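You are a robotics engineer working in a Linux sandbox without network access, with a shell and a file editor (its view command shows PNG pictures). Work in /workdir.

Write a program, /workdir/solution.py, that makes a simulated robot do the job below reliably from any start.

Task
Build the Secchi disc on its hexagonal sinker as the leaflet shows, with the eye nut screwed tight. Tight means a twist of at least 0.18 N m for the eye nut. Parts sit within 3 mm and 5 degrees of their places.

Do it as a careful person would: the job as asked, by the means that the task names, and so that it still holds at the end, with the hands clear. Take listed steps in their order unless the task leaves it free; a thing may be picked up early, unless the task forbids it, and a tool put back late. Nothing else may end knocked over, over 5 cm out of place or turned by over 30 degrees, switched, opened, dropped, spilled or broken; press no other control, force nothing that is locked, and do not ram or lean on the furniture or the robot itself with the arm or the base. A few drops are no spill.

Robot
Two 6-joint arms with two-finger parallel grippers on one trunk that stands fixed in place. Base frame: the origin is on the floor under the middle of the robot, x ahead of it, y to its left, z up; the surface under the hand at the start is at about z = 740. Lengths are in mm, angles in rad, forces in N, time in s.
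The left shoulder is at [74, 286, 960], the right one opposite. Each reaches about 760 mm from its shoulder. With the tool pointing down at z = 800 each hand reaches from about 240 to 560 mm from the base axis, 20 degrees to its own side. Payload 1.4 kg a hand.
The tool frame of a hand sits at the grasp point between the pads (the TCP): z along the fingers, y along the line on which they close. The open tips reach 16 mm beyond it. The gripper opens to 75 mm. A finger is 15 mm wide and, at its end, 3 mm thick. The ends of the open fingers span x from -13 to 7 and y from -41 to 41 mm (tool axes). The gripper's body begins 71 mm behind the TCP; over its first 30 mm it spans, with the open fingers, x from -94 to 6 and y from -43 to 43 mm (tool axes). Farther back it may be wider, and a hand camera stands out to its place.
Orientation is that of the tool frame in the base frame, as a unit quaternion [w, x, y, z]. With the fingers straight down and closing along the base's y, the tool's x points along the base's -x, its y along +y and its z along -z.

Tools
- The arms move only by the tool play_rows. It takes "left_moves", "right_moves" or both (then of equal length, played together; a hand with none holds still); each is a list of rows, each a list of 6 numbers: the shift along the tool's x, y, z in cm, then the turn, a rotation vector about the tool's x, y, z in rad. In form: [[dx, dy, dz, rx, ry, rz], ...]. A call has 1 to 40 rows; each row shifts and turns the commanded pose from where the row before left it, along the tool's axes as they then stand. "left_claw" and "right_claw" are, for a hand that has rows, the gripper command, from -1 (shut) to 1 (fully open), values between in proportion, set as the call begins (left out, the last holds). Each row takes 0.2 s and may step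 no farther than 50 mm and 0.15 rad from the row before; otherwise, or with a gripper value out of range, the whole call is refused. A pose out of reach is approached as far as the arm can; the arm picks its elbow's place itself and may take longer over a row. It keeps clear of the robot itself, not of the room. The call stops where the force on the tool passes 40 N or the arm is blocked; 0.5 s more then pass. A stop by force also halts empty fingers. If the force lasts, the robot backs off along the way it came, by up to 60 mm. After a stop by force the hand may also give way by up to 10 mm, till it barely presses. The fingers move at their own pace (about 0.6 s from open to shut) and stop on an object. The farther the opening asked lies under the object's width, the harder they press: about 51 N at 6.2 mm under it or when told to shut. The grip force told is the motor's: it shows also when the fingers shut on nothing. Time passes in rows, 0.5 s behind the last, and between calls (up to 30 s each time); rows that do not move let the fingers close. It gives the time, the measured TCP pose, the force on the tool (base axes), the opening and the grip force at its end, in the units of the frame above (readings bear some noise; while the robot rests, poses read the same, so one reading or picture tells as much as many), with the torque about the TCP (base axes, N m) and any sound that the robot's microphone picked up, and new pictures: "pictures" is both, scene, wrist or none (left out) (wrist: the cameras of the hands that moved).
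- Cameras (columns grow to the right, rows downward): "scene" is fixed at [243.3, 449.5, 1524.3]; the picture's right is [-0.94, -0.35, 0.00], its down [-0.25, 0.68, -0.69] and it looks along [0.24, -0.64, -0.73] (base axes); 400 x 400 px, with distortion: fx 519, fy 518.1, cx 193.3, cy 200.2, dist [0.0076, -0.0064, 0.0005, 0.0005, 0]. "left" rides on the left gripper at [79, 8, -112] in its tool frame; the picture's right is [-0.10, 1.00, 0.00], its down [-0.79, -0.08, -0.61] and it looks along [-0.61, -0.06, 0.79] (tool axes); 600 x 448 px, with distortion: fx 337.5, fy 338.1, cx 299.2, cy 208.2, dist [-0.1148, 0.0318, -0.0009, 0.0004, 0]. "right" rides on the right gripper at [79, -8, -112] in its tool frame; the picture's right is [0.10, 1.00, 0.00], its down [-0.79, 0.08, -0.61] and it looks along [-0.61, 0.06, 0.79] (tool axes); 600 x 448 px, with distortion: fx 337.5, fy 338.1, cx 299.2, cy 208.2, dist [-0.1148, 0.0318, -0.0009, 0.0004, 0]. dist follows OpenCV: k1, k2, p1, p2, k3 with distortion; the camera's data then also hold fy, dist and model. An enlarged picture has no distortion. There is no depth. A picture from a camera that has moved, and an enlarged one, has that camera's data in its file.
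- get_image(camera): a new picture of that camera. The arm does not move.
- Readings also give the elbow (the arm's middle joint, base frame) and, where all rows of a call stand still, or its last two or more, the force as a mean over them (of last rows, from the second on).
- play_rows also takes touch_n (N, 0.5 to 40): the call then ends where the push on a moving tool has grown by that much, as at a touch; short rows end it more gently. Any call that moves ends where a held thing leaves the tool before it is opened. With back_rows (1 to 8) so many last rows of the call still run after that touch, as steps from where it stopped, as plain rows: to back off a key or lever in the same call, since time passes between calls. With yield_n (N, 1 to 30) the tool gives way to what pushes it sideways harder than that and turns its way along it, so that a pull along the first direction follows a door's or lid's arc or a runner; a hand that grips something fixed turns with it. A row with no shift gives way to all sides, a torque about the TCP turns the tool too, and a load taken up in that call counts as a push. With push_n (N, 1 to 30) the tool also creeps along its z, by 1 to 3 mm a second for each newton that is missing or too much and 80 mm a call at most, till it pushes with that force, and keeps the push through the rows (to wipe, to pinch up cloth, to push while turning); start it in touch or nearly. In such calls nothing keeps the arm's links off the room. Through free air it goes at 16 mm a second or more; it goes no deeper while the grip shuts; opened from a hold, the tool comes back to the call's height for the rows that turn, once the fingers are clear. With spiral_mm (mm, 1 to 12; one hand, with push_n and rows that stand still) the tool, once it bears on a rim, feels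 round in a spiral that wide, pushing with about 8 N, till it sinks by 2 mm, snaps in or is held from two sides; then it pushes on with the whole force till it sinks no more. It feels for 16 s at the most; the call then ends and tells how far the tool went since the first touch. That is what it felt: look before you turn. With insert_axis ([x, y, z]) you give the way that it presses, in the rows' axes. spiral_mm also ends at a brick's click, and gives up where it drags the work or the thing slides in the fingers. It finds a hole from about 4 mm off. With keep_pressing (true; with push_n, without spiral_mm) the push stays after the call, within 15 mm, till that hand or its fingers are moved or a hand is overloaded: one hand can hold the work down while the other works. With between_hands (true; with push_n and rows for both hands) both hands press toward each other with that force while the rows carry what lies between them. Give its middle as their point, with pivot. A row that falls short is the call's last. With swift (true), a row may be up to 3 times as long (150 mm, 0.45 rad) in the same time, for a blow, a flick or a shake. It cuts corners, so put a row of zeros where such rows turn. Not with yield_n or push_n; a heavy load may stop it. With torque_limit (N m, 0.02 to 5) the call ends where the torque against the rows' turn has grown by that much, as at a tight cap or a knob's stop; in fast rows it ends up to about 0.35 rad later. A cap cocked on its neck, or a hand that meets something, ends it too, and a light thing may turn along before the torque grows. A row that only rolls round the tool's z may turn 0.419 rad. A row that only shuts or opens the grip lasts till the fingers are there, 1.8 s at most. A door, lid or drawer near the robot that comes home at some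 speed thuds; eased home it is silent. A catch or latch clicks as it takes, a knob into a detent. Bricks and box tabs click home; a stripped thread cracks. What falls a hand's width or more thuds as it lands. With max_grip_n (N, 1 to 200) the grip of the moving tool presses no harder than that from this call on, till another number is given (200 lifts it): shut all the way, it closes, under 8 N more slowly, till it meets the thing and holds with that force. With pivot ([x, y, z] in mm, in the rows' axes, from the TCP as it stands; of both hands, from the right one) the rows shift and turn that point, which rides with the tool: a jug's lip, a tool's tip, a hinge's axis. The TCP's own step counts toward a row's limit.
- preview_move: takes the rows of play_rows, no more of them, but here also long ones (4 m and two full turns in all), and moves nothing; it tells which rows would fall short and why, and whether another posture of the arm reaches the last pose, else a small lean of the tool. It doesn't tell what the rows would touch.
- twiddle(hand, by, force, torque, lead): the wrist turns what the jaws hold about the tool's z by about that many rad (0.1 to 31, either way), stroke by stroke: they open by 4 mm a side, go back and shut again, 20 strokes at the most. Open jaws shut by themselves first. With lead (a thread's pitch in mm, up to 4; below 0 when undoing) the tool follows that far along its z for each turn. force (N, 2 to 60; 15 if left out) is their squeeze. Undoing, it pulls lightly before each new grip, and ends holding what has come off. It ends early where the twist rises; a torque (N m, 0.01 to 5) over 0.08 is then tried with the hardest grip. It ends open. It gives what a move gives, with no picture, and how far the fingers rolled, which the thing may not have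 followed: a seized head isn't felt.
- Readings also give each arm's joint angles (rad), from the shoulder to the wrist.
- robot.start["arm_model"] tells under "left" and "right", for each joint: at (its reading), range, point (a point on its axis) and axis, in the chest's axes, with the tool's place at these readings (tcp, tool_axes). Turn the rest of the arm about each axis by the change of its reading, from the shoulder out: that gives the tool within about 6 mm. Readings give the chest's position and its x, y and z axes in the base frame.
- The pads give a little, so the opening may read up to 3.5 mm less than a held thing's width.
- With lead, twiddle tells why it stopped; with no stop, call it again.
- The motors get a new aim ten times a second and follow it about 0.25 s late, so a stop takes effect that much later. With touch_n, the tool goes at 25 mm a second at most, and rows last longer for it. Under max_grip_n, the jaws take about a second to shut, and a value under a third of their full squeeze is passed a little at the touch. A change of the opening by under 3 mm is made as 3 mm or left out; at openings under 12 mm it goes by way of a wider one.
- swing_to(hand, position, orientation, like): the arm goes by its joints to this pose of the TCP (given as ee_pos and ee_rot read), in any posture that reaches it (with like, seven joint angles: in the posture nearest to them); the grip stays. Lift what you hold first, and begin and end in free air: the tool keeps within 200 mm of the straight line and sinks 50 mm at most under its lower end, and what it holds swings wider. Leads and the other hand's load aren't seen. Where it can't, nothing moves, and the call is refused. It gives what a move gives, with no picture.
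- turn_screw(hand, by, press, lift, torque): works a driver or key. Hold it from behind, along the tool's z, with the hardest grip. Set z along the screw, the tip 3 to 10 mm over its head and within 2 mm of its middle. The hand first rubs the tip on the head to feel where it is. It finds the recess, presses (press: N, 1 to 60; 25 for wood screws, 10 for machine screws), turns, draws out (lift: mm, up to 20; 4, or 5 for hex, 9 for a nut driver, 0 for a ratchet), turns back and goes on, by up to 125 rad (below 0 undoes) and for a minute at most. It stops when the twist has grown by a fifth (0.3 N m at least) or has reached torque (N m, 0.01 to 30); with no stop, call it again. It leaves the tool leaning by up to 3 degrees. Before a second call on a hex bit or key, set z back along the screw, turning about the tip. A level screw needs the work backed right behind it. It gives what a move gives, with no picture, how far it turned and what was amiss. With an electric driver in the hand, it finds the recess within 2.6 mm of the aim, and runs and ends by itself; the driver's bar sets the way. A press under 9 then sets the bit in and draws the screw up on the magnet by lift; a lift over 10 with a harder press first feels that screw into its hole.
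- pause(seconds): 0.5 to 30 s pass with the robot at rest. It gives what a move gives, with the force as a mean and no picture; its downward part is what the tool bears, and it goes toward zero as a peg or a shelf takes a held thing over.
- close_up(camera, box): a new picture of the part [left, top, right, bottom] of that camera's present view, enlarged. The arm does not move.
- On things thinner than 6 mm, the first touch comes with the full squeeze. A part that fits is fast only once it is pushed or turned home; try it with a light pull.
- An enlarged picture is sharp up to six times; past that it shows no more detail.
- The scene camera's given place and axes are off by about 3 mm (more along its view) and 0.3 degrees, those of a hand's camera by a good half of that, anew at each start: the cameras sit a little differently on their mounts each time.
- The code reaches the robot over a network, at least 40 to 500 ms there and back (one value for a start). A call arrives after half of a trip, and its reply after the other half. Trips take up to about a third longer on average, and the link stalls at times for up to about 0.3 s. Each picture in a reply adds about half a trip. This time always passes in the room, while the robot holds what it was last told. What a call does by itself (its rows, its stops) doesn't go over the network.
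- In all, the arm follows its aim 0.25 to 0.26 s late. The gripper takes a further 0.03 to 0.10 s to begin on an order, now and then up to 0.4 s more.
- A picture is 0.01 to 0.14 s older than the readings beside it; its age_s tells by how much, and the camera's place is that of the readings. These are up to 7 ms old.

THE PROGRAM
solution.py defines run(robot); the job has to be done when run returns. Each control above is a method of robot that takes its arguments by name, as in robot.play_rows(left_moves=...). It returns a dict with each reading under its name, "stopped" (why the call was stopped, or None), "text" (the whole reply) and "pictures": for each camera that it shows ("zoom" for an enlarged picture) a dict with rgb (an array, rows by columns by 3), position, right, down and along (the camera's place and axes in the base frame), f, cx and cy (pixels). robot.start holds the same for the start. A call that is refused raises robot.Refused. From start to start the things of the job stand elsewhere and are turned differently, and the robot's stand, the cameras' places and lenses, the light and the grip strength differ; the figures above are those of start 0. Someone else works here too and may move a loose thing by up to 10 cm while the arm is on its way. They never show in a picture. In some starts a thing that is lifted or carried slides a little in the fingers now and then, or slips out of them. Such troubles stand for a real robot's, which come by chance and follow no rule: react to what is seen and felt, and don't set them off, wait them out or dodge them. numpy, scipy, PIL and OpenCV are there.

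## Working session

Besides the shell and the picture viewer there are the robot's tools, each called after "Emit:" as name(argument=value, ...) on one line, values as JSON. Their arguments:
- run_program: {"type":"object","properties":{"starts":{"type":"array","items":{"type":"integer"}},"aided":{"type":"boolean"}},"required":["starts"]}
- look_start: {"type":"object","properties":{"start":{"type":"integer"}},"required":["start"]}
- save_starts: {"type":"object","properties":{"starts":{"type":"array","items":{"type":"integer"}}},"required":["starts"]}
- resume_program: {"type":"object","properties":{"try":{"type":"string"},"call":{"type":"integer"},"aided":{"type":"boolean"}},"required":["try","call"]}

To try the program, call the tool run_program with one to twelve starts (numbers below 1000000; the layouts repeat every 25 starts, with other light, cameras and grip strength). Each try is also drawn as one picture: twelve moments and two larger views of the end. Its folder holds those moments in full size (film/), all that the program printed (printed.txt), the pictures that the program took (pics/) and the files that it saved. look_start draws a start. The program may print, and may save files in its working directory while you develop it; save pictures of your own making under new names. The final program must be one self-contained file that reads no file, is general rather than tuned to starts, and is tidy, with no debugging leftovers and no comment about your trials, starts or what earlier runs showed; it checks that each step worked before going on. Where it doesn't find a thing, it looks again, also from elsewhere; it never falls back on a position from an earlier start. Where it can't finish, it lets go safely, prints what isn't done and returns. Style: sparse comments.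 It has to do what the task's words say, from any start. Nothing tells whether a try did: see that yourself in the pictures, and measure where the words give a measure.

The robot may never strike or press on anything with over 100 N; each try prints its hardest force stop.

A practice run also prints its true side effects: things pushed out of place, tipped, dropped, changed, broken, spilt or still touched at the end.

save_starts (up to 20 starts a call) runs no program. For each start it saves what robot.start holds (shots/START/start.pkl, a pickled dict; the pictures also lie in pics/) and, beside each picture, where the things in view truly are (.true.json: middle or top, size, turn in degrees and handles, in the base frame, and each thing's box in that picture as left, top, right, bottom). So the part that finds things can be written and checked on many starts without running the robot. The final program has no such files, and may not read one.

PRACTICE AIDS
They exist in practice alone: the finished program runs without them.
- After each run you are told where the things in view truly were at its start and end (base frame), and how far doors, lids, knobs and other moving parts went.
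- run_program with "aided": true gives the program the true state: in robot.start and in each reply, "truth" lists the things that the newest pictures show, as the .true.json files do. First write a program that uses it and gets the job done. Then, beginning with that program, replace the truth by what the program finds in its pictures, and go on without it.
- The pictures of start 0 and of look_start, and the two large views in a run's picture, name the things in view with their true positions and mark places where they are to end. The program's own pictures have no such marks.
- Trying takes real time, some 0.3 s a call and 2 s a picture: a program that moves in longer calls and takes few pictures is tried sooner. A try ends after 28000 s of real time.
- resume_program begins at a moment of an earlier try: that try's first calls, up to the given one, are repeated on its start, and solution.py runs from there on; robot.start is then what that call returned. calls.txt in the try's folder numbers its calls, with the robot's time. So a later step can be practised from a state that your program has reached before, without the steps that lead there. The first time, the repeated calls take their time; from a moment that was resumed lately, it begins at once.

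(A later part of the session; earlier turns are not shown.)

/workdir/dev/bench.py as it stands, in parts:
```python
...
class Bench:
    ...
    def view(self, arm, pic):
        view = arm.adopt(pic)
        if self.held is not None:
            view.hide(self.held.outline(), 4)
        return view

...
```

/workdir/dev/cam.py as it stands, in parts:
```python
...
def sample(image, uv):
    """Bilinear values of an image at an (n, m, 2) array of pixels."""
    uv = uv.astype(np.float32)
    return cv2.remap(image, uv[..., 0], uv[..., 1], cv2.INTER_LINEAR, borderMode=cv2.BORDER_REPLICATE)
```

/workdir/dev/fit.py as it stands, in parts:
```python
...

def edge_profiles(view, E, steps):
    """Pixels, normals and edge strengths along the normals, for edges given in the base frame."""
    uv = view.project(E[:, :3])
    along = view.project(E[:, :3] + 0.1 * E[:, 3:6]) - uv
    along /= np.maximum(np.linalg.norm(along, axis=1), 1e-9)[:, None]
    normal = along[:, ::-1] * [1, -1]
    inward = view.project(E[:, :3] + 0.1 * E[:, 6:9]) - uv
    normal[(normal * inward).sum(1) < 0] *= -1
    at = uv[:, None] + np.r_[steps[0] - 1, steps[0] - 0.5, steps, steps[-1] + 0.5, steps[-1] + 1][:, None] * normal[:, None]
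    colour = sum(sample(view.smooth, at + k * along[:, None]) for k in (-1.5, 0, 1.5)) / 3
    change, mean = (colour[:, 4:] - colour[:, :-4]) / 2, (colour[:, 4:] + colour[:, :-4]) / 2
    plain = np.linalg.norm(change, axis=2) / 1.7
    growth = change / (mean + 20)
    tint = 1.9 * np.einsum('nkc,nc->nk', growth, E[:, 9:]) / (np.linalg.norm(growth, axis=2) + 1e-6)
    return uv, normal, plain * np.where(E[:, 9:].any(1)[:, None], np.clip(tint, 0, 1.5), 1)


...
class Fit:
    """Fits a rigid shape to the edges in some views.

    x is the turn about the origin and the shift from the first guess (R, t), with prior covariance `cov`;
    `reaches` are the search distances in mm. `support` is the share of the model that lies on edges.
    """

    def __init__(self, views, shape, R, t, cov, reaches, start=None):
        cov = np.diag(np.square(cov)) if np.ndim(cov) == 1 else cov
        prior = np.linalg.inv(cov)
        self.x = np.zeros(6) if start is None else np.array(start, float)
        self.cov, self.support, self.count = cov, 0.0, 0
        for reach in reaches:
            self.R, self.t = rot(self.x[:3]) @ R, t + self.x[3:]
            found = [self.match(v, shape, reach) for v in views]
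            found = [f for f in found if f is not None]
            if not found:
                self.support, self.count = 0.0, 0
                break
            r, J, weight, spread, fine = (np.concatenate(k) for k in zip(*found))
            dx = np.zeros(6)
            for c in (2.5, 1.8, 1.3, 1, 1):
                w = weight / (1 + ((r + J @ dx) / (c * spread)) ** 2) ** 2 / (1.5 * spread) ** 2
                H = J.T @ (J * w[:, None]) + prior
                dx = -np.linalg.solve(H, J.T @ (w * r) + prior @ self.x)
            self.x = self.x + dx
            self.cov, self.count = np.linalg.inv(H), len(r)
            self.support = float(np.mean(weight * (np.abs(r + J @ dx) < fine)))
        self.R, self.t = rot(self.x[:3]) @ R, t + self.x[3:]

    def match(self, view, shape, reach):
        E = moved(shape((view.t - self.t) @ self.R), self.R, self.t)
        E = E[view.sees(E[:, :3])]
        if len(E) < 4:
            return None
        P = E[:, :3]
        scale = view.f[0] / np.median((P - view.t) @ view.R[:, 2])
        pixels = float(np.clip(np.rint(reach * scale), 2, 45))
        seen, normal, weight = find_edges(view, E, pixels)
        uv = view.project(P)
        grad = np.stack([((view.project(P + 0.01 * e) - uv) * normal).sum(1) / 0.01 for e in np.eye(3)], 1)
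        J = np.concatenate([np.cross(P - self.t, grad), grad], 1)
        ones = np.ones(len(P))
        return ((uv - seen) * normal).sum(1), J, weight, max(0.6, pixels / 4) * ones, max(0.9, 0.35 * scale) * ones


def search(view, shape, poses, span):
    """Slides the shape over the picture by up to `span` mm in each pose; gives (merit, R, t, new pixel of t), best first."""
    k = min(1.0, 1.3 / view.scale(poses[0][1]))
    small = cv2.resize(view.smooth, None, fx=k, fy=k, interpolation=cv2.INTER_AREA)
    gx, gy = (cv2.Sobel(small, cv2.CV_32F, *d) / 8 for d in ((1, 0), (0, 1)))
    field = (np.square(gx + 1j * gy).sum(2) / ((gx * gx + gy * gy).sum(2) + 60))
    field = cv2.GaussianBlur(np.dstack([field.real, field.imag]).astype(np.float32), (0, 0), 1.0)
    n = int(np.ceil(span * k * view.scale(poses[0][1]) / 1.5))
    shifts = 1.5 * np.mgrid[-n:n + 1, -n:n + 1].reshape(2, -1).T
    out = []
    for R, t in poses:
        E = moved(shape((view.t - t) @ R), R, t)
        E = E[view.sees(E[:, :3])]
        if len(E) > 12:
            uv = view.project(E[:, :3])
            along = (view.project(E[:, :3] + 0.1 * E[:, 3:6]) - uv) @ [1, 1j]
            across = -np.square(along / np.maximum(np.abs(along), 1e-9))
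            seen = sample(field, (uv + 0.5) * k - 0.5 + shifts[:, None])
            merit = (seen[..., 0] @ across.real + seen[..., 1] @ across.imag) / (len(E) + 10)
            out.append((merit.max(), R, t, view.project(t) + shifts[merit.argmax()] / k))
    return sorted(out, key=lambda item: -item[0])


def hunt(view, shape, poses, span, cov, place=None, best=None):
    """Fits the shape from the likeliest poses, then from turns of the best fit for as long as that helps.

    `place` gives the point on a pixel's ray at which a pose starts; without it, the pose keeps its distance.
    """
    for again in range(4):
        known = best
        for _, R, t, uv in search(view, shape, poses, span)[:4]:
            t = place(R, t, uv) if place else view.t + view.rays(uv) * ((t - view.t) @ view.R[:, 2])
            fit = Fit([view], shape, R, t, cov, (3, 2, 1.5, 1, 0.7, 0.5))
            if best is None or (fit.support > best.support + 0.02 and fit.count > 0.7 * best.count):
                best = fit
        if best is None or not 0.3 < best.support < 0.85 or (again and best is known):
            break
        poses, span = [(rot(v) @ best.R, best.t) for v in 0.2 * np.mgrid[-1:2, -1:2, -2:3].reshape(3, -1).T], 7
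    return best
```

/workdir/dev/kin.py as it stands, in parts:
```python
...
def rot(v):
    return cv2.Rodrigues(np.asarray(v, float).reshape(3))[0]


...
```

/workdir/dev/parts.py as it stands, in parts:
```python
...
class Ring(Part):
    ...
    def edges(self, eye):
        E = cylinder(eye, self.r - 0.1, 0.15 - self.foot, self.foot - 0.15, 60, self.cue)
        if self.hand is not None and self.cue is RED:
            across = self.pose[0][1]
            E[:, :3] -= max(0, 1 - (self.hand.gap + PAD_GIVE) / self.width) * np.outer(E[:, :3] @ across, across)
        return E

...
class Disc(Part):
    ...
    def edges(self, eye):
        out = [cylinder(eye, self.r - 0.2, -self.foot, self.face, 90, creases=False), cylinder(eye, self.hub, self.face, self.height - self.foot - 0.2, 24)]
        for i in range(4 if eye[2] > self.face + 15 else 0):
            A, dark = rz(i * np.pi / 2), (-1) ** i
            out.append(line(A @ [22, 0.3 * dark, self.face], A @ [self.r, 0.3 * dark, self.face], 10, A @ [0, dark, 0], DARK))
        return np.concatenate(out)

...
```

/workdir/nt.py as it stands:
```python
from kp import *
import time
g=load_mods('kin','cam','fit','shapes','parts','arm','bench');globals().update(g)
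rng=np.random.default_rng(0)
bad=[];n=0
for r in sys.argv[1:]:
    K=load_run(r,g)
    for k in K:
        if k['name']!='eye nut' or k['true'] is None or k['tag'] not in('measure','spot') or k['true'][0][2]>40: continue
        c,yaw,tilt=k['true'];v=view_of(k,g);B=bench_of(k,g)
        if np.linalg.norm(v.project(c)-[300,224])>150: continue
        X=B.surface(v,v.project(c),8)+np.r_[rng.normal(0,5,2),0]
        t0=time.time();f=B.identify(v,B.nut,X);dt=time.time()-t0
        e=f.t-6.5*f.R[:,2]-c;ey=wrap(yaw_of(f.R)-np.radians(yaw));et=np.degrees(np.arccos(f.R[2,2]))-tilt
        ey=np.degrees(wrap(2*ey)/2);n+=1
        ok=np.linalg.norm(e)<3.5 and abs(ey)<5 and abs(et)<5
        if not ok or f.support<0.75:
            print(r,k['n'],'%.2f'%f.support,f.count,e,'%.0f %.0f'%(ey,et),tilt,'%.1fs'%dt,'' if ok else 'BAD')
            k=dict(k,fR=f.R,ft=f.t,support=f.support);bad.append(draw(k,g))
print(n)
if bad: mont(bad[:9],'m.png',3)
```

View /workdir/m.png

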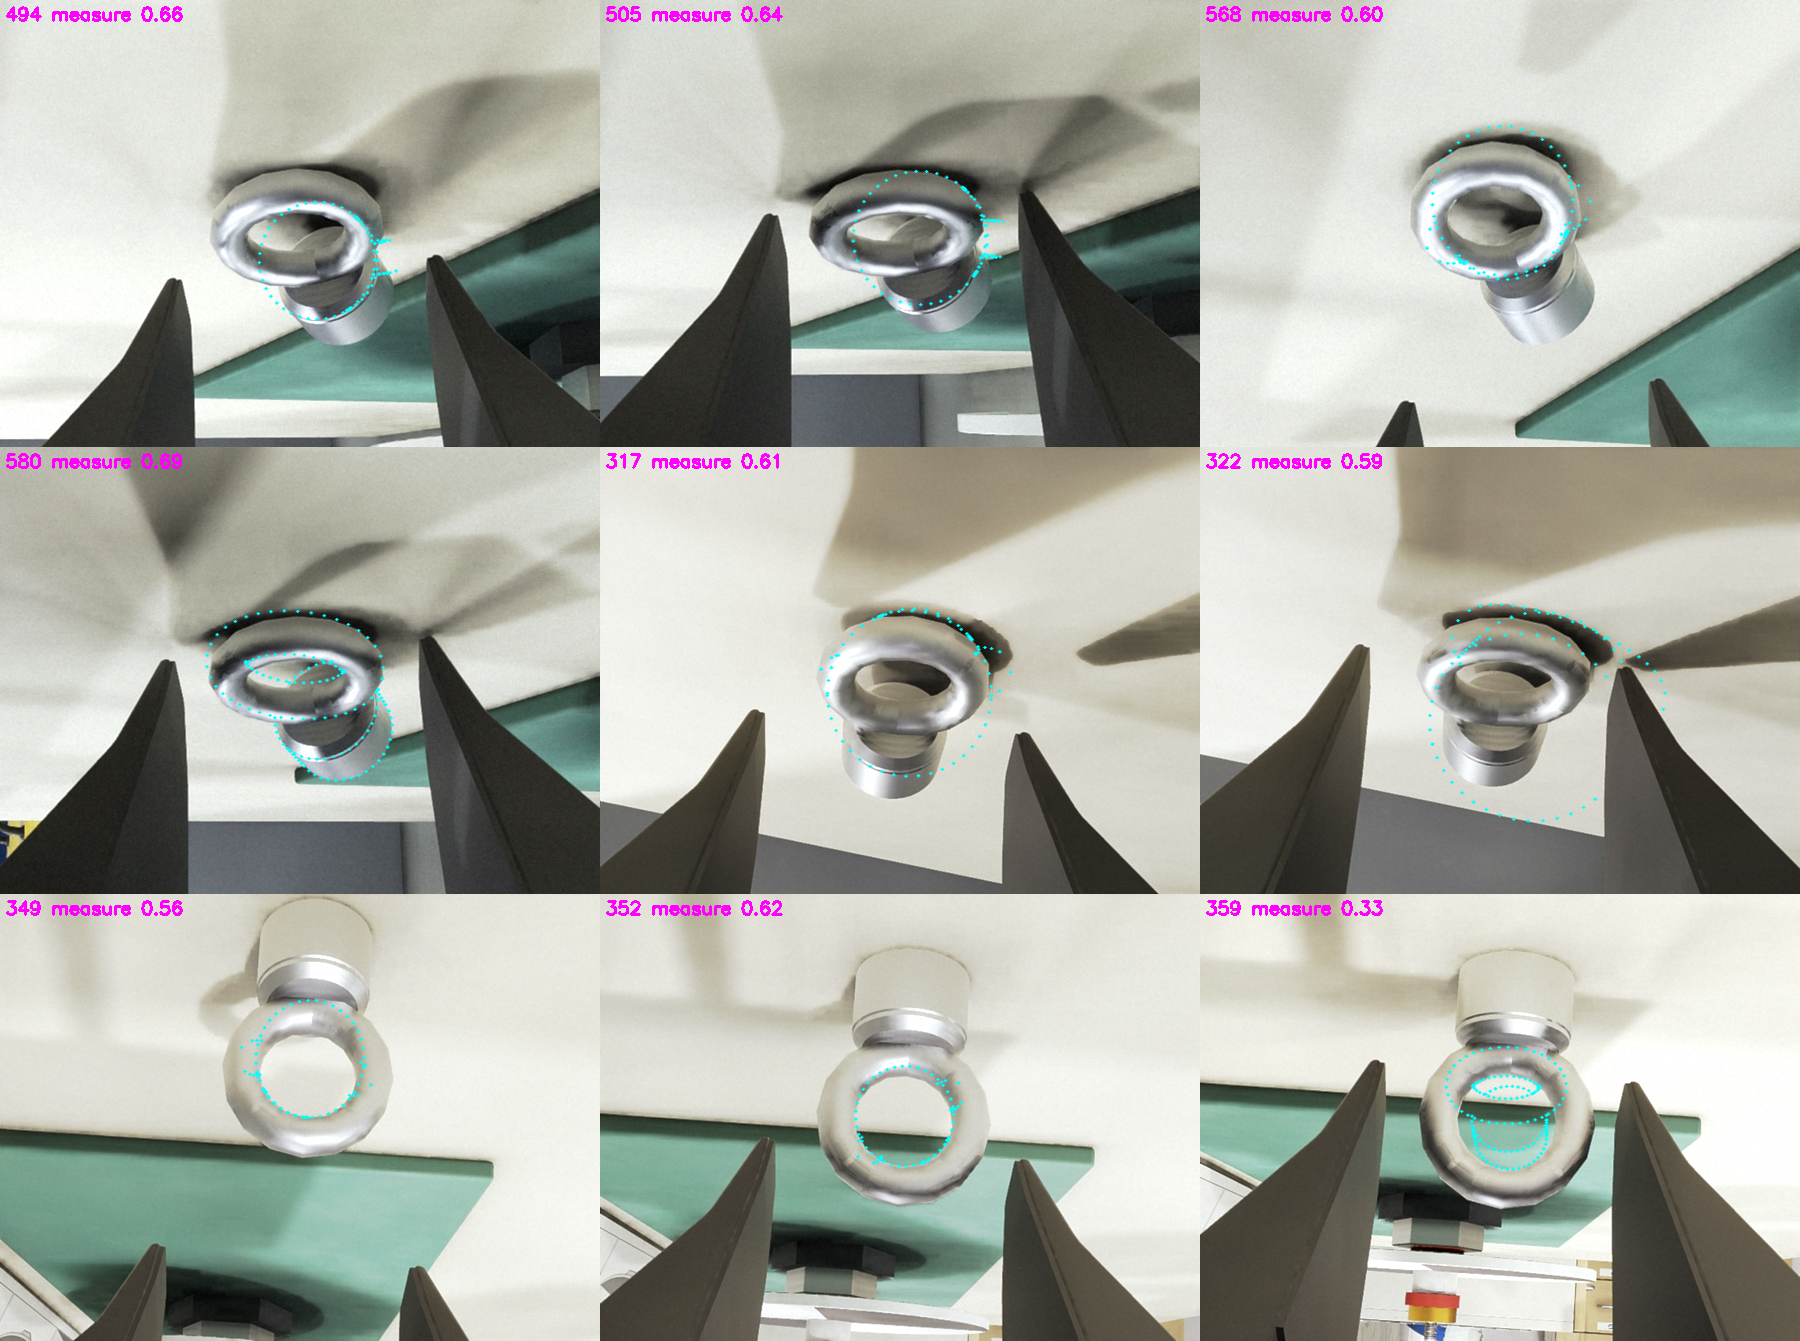

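```bash
cd /workdir && python3 - <<'E'
s=open('dev/fit.py').read()
s=s.replace('''def edge_profiles(''','''def lengths(view, E):
    """How much of each edge's length is left when the camera sees it aslant."""
    sight = E[:, :3] - view.t
    return np.linalg.norm(np.cross(E[:, 3:6], sight), axis=1) / np.linalg.norm(sight, axis=1)


def edge_profiles(''')
s=s.replace('''`support` is the share of the model that lies on edges.
''','''`support` is the share of the model that lies on edges, and `evidence`
    the length that does, less the length that doesn't.
''')
s=s.replace("self.cov, self.support, self.count = cov, 0.0, 0\n","self.cov, self.support, self.count = cov, 0.0, 0\n")
s=s.replace("r, J, weight, spread, fine = (np","r, J, weight, spread, fine, length = (np")
s=s.replace('''self.cov, self.count = np.linalg.inv(H), len(r)
            self.support = float(np.mean(weight * (np.abs(r + J @ dx) < fine)))
        self.R, self.t = rot(self.x[:3]) @ R, t + self.x[3:]
''','''self.cov, self.count = np.linalg.inv(H), length.sum()
            self.support = float(length @ (weight * (np.abs(r + J @ dx) < fine)) / self.count)
        self.R, self.t, self.evidence = rot(self.x[:3]) @ R, t + self.x[3:], (2 * self.support - 1) * self.count
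''')
s=s.replace("max(0.9, 0.35 * scale) * ones\n","max(0.9, 0.35 * scale) * ones, lengths(view, E)\n")
s=s.replace('''            seen = sample(field, (uv + 0.5) * k - 0.5 + shifts[:, None])
            merit = (seen[..., 0] @ across.real + seen[..., 1] @ across.imag) / (len(E) + 10)
''','''            seen, length = sample(field, (uv + 0.5) * k - 0.5 + shifts[:, None]), lengths(view, E)
            merit = (seen[..., 0] * across.real + seen[..., 1] * across.imag - BASE) @ length
''').replace(".sum(2) + 60))",".sum(2) + SAT))").replace("search(view, shape, poses, span)[:4]","search(view, shape, poses, span)[:TOP]")
s=s.replace("if best is None or (fit.support > best.support + 0.02 and fit.count > 0.7 * best.count):","if best is None or fit.evidence > best.evidence + 3:")
open('dev/fit.py','w').write(s)
s=open('nt.py').read()
s=s.replace("rng=","for a in os.environ.get('P','BASE=0.1 SAT=60 TOP=4').split(): g[a.split('=')[0]]=eval(a.split('=')[1])\nQ=os.environ.get('Q')\nrng=").replace("            print(r,k['n']","            nb+=not ok\n            if not Q: print(r,k['n']").replace("bad=[];n=0","bad=[];n=nb=0;T=0").replace("print(n)","print(os.environ.get('P'),n,'bad',nb,'weak',len(bad)-nb,'%.2fs'%(T/n))").replace("dt=time.time()-t0","dt=time.time()-t0;T+=dt")
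open('nt.py','w').write(s)
E
export OMP_NUM_THREADS=1; for P in "BASE=0.1 SAT=60 TOP=4" "BASE=0.0 SAT=60 TOP=4" "BASE=0.1 SAT=15 TOP=4" "BASE=0.2 SAT=15 TOP=4" "BASE=0.1 SAT=15 TOP=8" "BASE=0.1 SAT=5 TOP=8"; do echo "$P"; done | xargs -P2 -I{} env P="{}" Q=1 python3 nt.py 019_start126 019_start130 019_start131 019_start133 019_start137 019_start148
```

```text
BASE=0.0 SAT=60 TOP=4 67 bad 4 weak 3 0.23s
BASE=0.1 SAT=60 TOP=4 67 bad 7 weak 3 0.23s
BASE=0.1 SAT=15 TOP=4 67 bad 7 weak 2 0.23s
BASE=0.2 SAT=15 TOP=4 67 bad 10 weak 3 0.25s
BASE=0.1 SAT=15 TOP=8 67 bad 5 weak 1 0.33s
BASE=0.1 SAT=5 TOP=8 67 bad 6 weak 1 0.33s
```

```bash
cd /workdir && export OMP_NUM_THREADS=1; for P in "BASE=0.0 SAT=15 TOP=8" "BASE=-0.05 SAT=30 TOP=8"  "BASE=0.0 SAT=30 TOP=12" ; do echo "$P"; done | xargs -P2 -I{} env P="{}" Q=1 python3 nt.py 019_start126 019_start130 019_start131 019_start133 019_start137 019_start148;  P="BASE=0.0 SAT=30 TOP=8" python3 nt.py 019_start126 019_start130 019_start131 019_start133 019_start137 019_start148
```

```text
BASE=-0.05 SAT=30 TOP=8 67 bad 4 weak 3 0.32s
BASE=0.0 SAT=15 TOP=8 67 bad 5 weak 1 0.33s
BASE=0.0 SAT=30 TOP=12 67 bad 5 weak 3 0.41s
019_start126 505 0.55 95.27149345518204 [-12.05   4.65   0.83] -67 -7 104 0.4s BAD
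019_start126 580 0.75 116.01792319970775 [-0.48  1.72 -0.49] -4 1 104 0.4s 
019_start130 317 0.56 106.55314599208086 [-7.84  1.75 -0.22] -64 -2 104 0.4s BAD
019_start131 467 0.75 122.09552722277294 [-0.4   0.49  0.24] 0 -1 104 0.3s 
019_start133 404 0.57 109.86863191990066 [-3.19 10.98  6.12] -1 -3 89 0.5s BAD
019_start133 457 0.53 111.58475511951394 [-3.15 11.02  5.77] -2 -3 89 0.6s BAD
019_start137 305 0.69 78.06674474803387 [-1.19 -1.08  1.65] 3 1 0 0.3s 
019_start148 360 0.66 66.24788052068757 [-1.86  0.42  1.17] -0 5 0 0.4s BAD
BASE=0.0 SAT=30 TOP=8 67 bad 5 weak 3 0.31s
```

View /workdir/m.png

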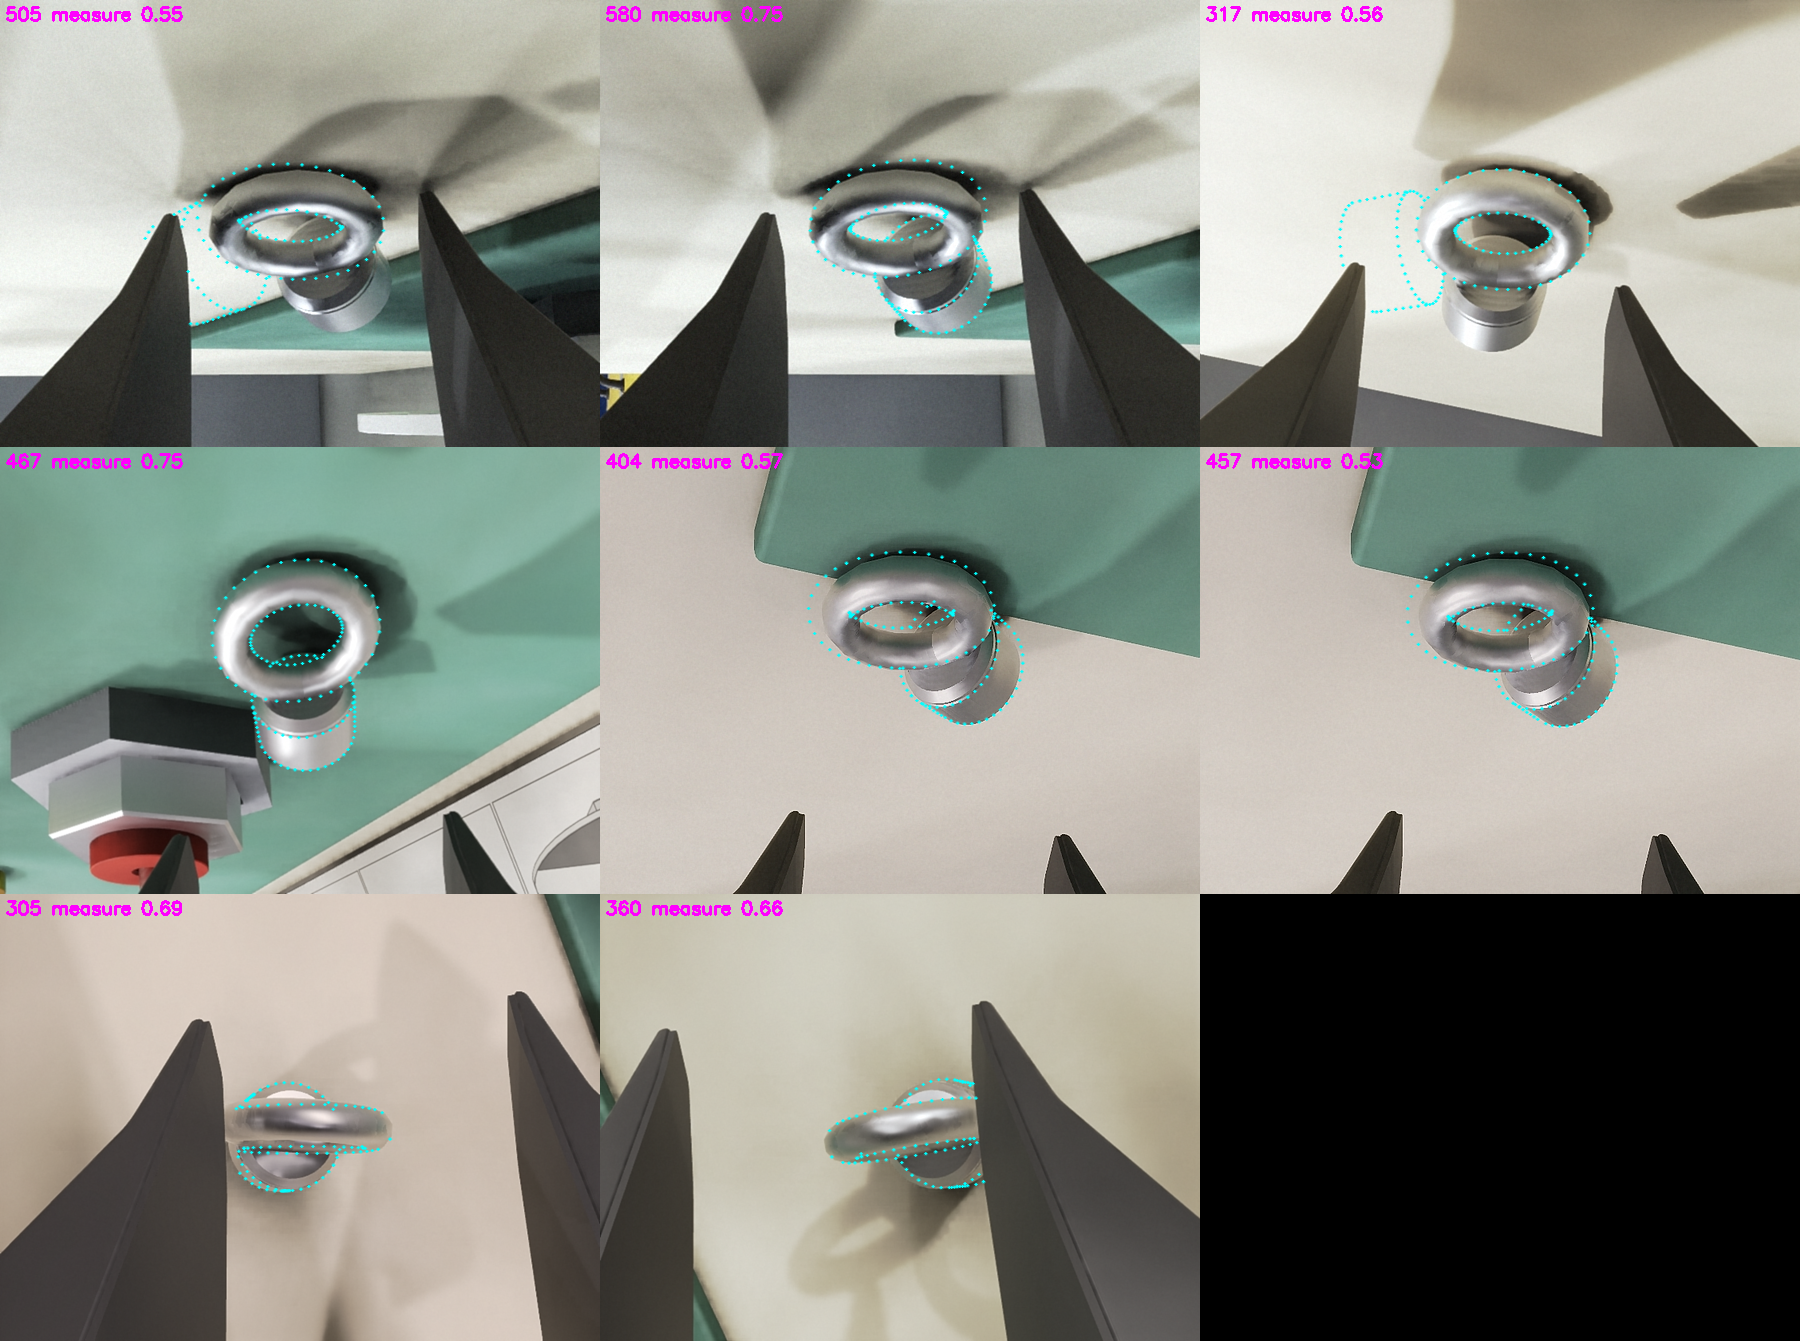

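```bash
cd /workdir; ls; wc -l dev/*.py; cat mk.sh
```

```text
__pycache__
build.sh
dev
dims.py
dv.py
f1.txt
f2.txt
fake.py
gt.py
gt32.pkl
gt57.pkl
gt7.pkl
kin0.py
kp.py
lay.py
m.png
m_left.png
m_right.png
m_scene.png
mk.sh
mont.py
mt.py
nt.py
off.py
old
pics
reg.py
runs
shots
sm.sh
solution.py
start0
t.py
t1.py
t2.py
t3.py
t4.py
tab.py
  211 dev/arm.py
  199 dev/bench.py
   69 dev/cam.py
   68 dev/dbg.py
  182 dev/fit.py
  462 dev/job.py
   98 dev/kin.py
  145 dev/parts.py
  204 dev/plan.py
  104 dev/shapes.py
 1742 total
#!/bin/bash
# mk.sh -> dev build ;  mk.sh resume RUNDIR CALL -> dev build with a checkpoint ; mk.sh final -> stripped build
cd /workdir
M="kin cam fit shapes parts arm bench plan job"
if [ "$1" = final ]; then for m in $M; do cat dev/$m.py; done | grep -v '# dbg$' > solution.py
else for m in $M dbg; do cat dev/$m.py; done > solution.py; fi
if [ "$1" = resume ]; then python3 -c "
import pickle,base64;print('RESUME =',base64.b64encode(pickle.load(open('runs/$2/ck.pkl','rb'))[$3]))" >> solution.py; fi
python3 -c "import ast;ast.parse(open('solution.py').read())"
```

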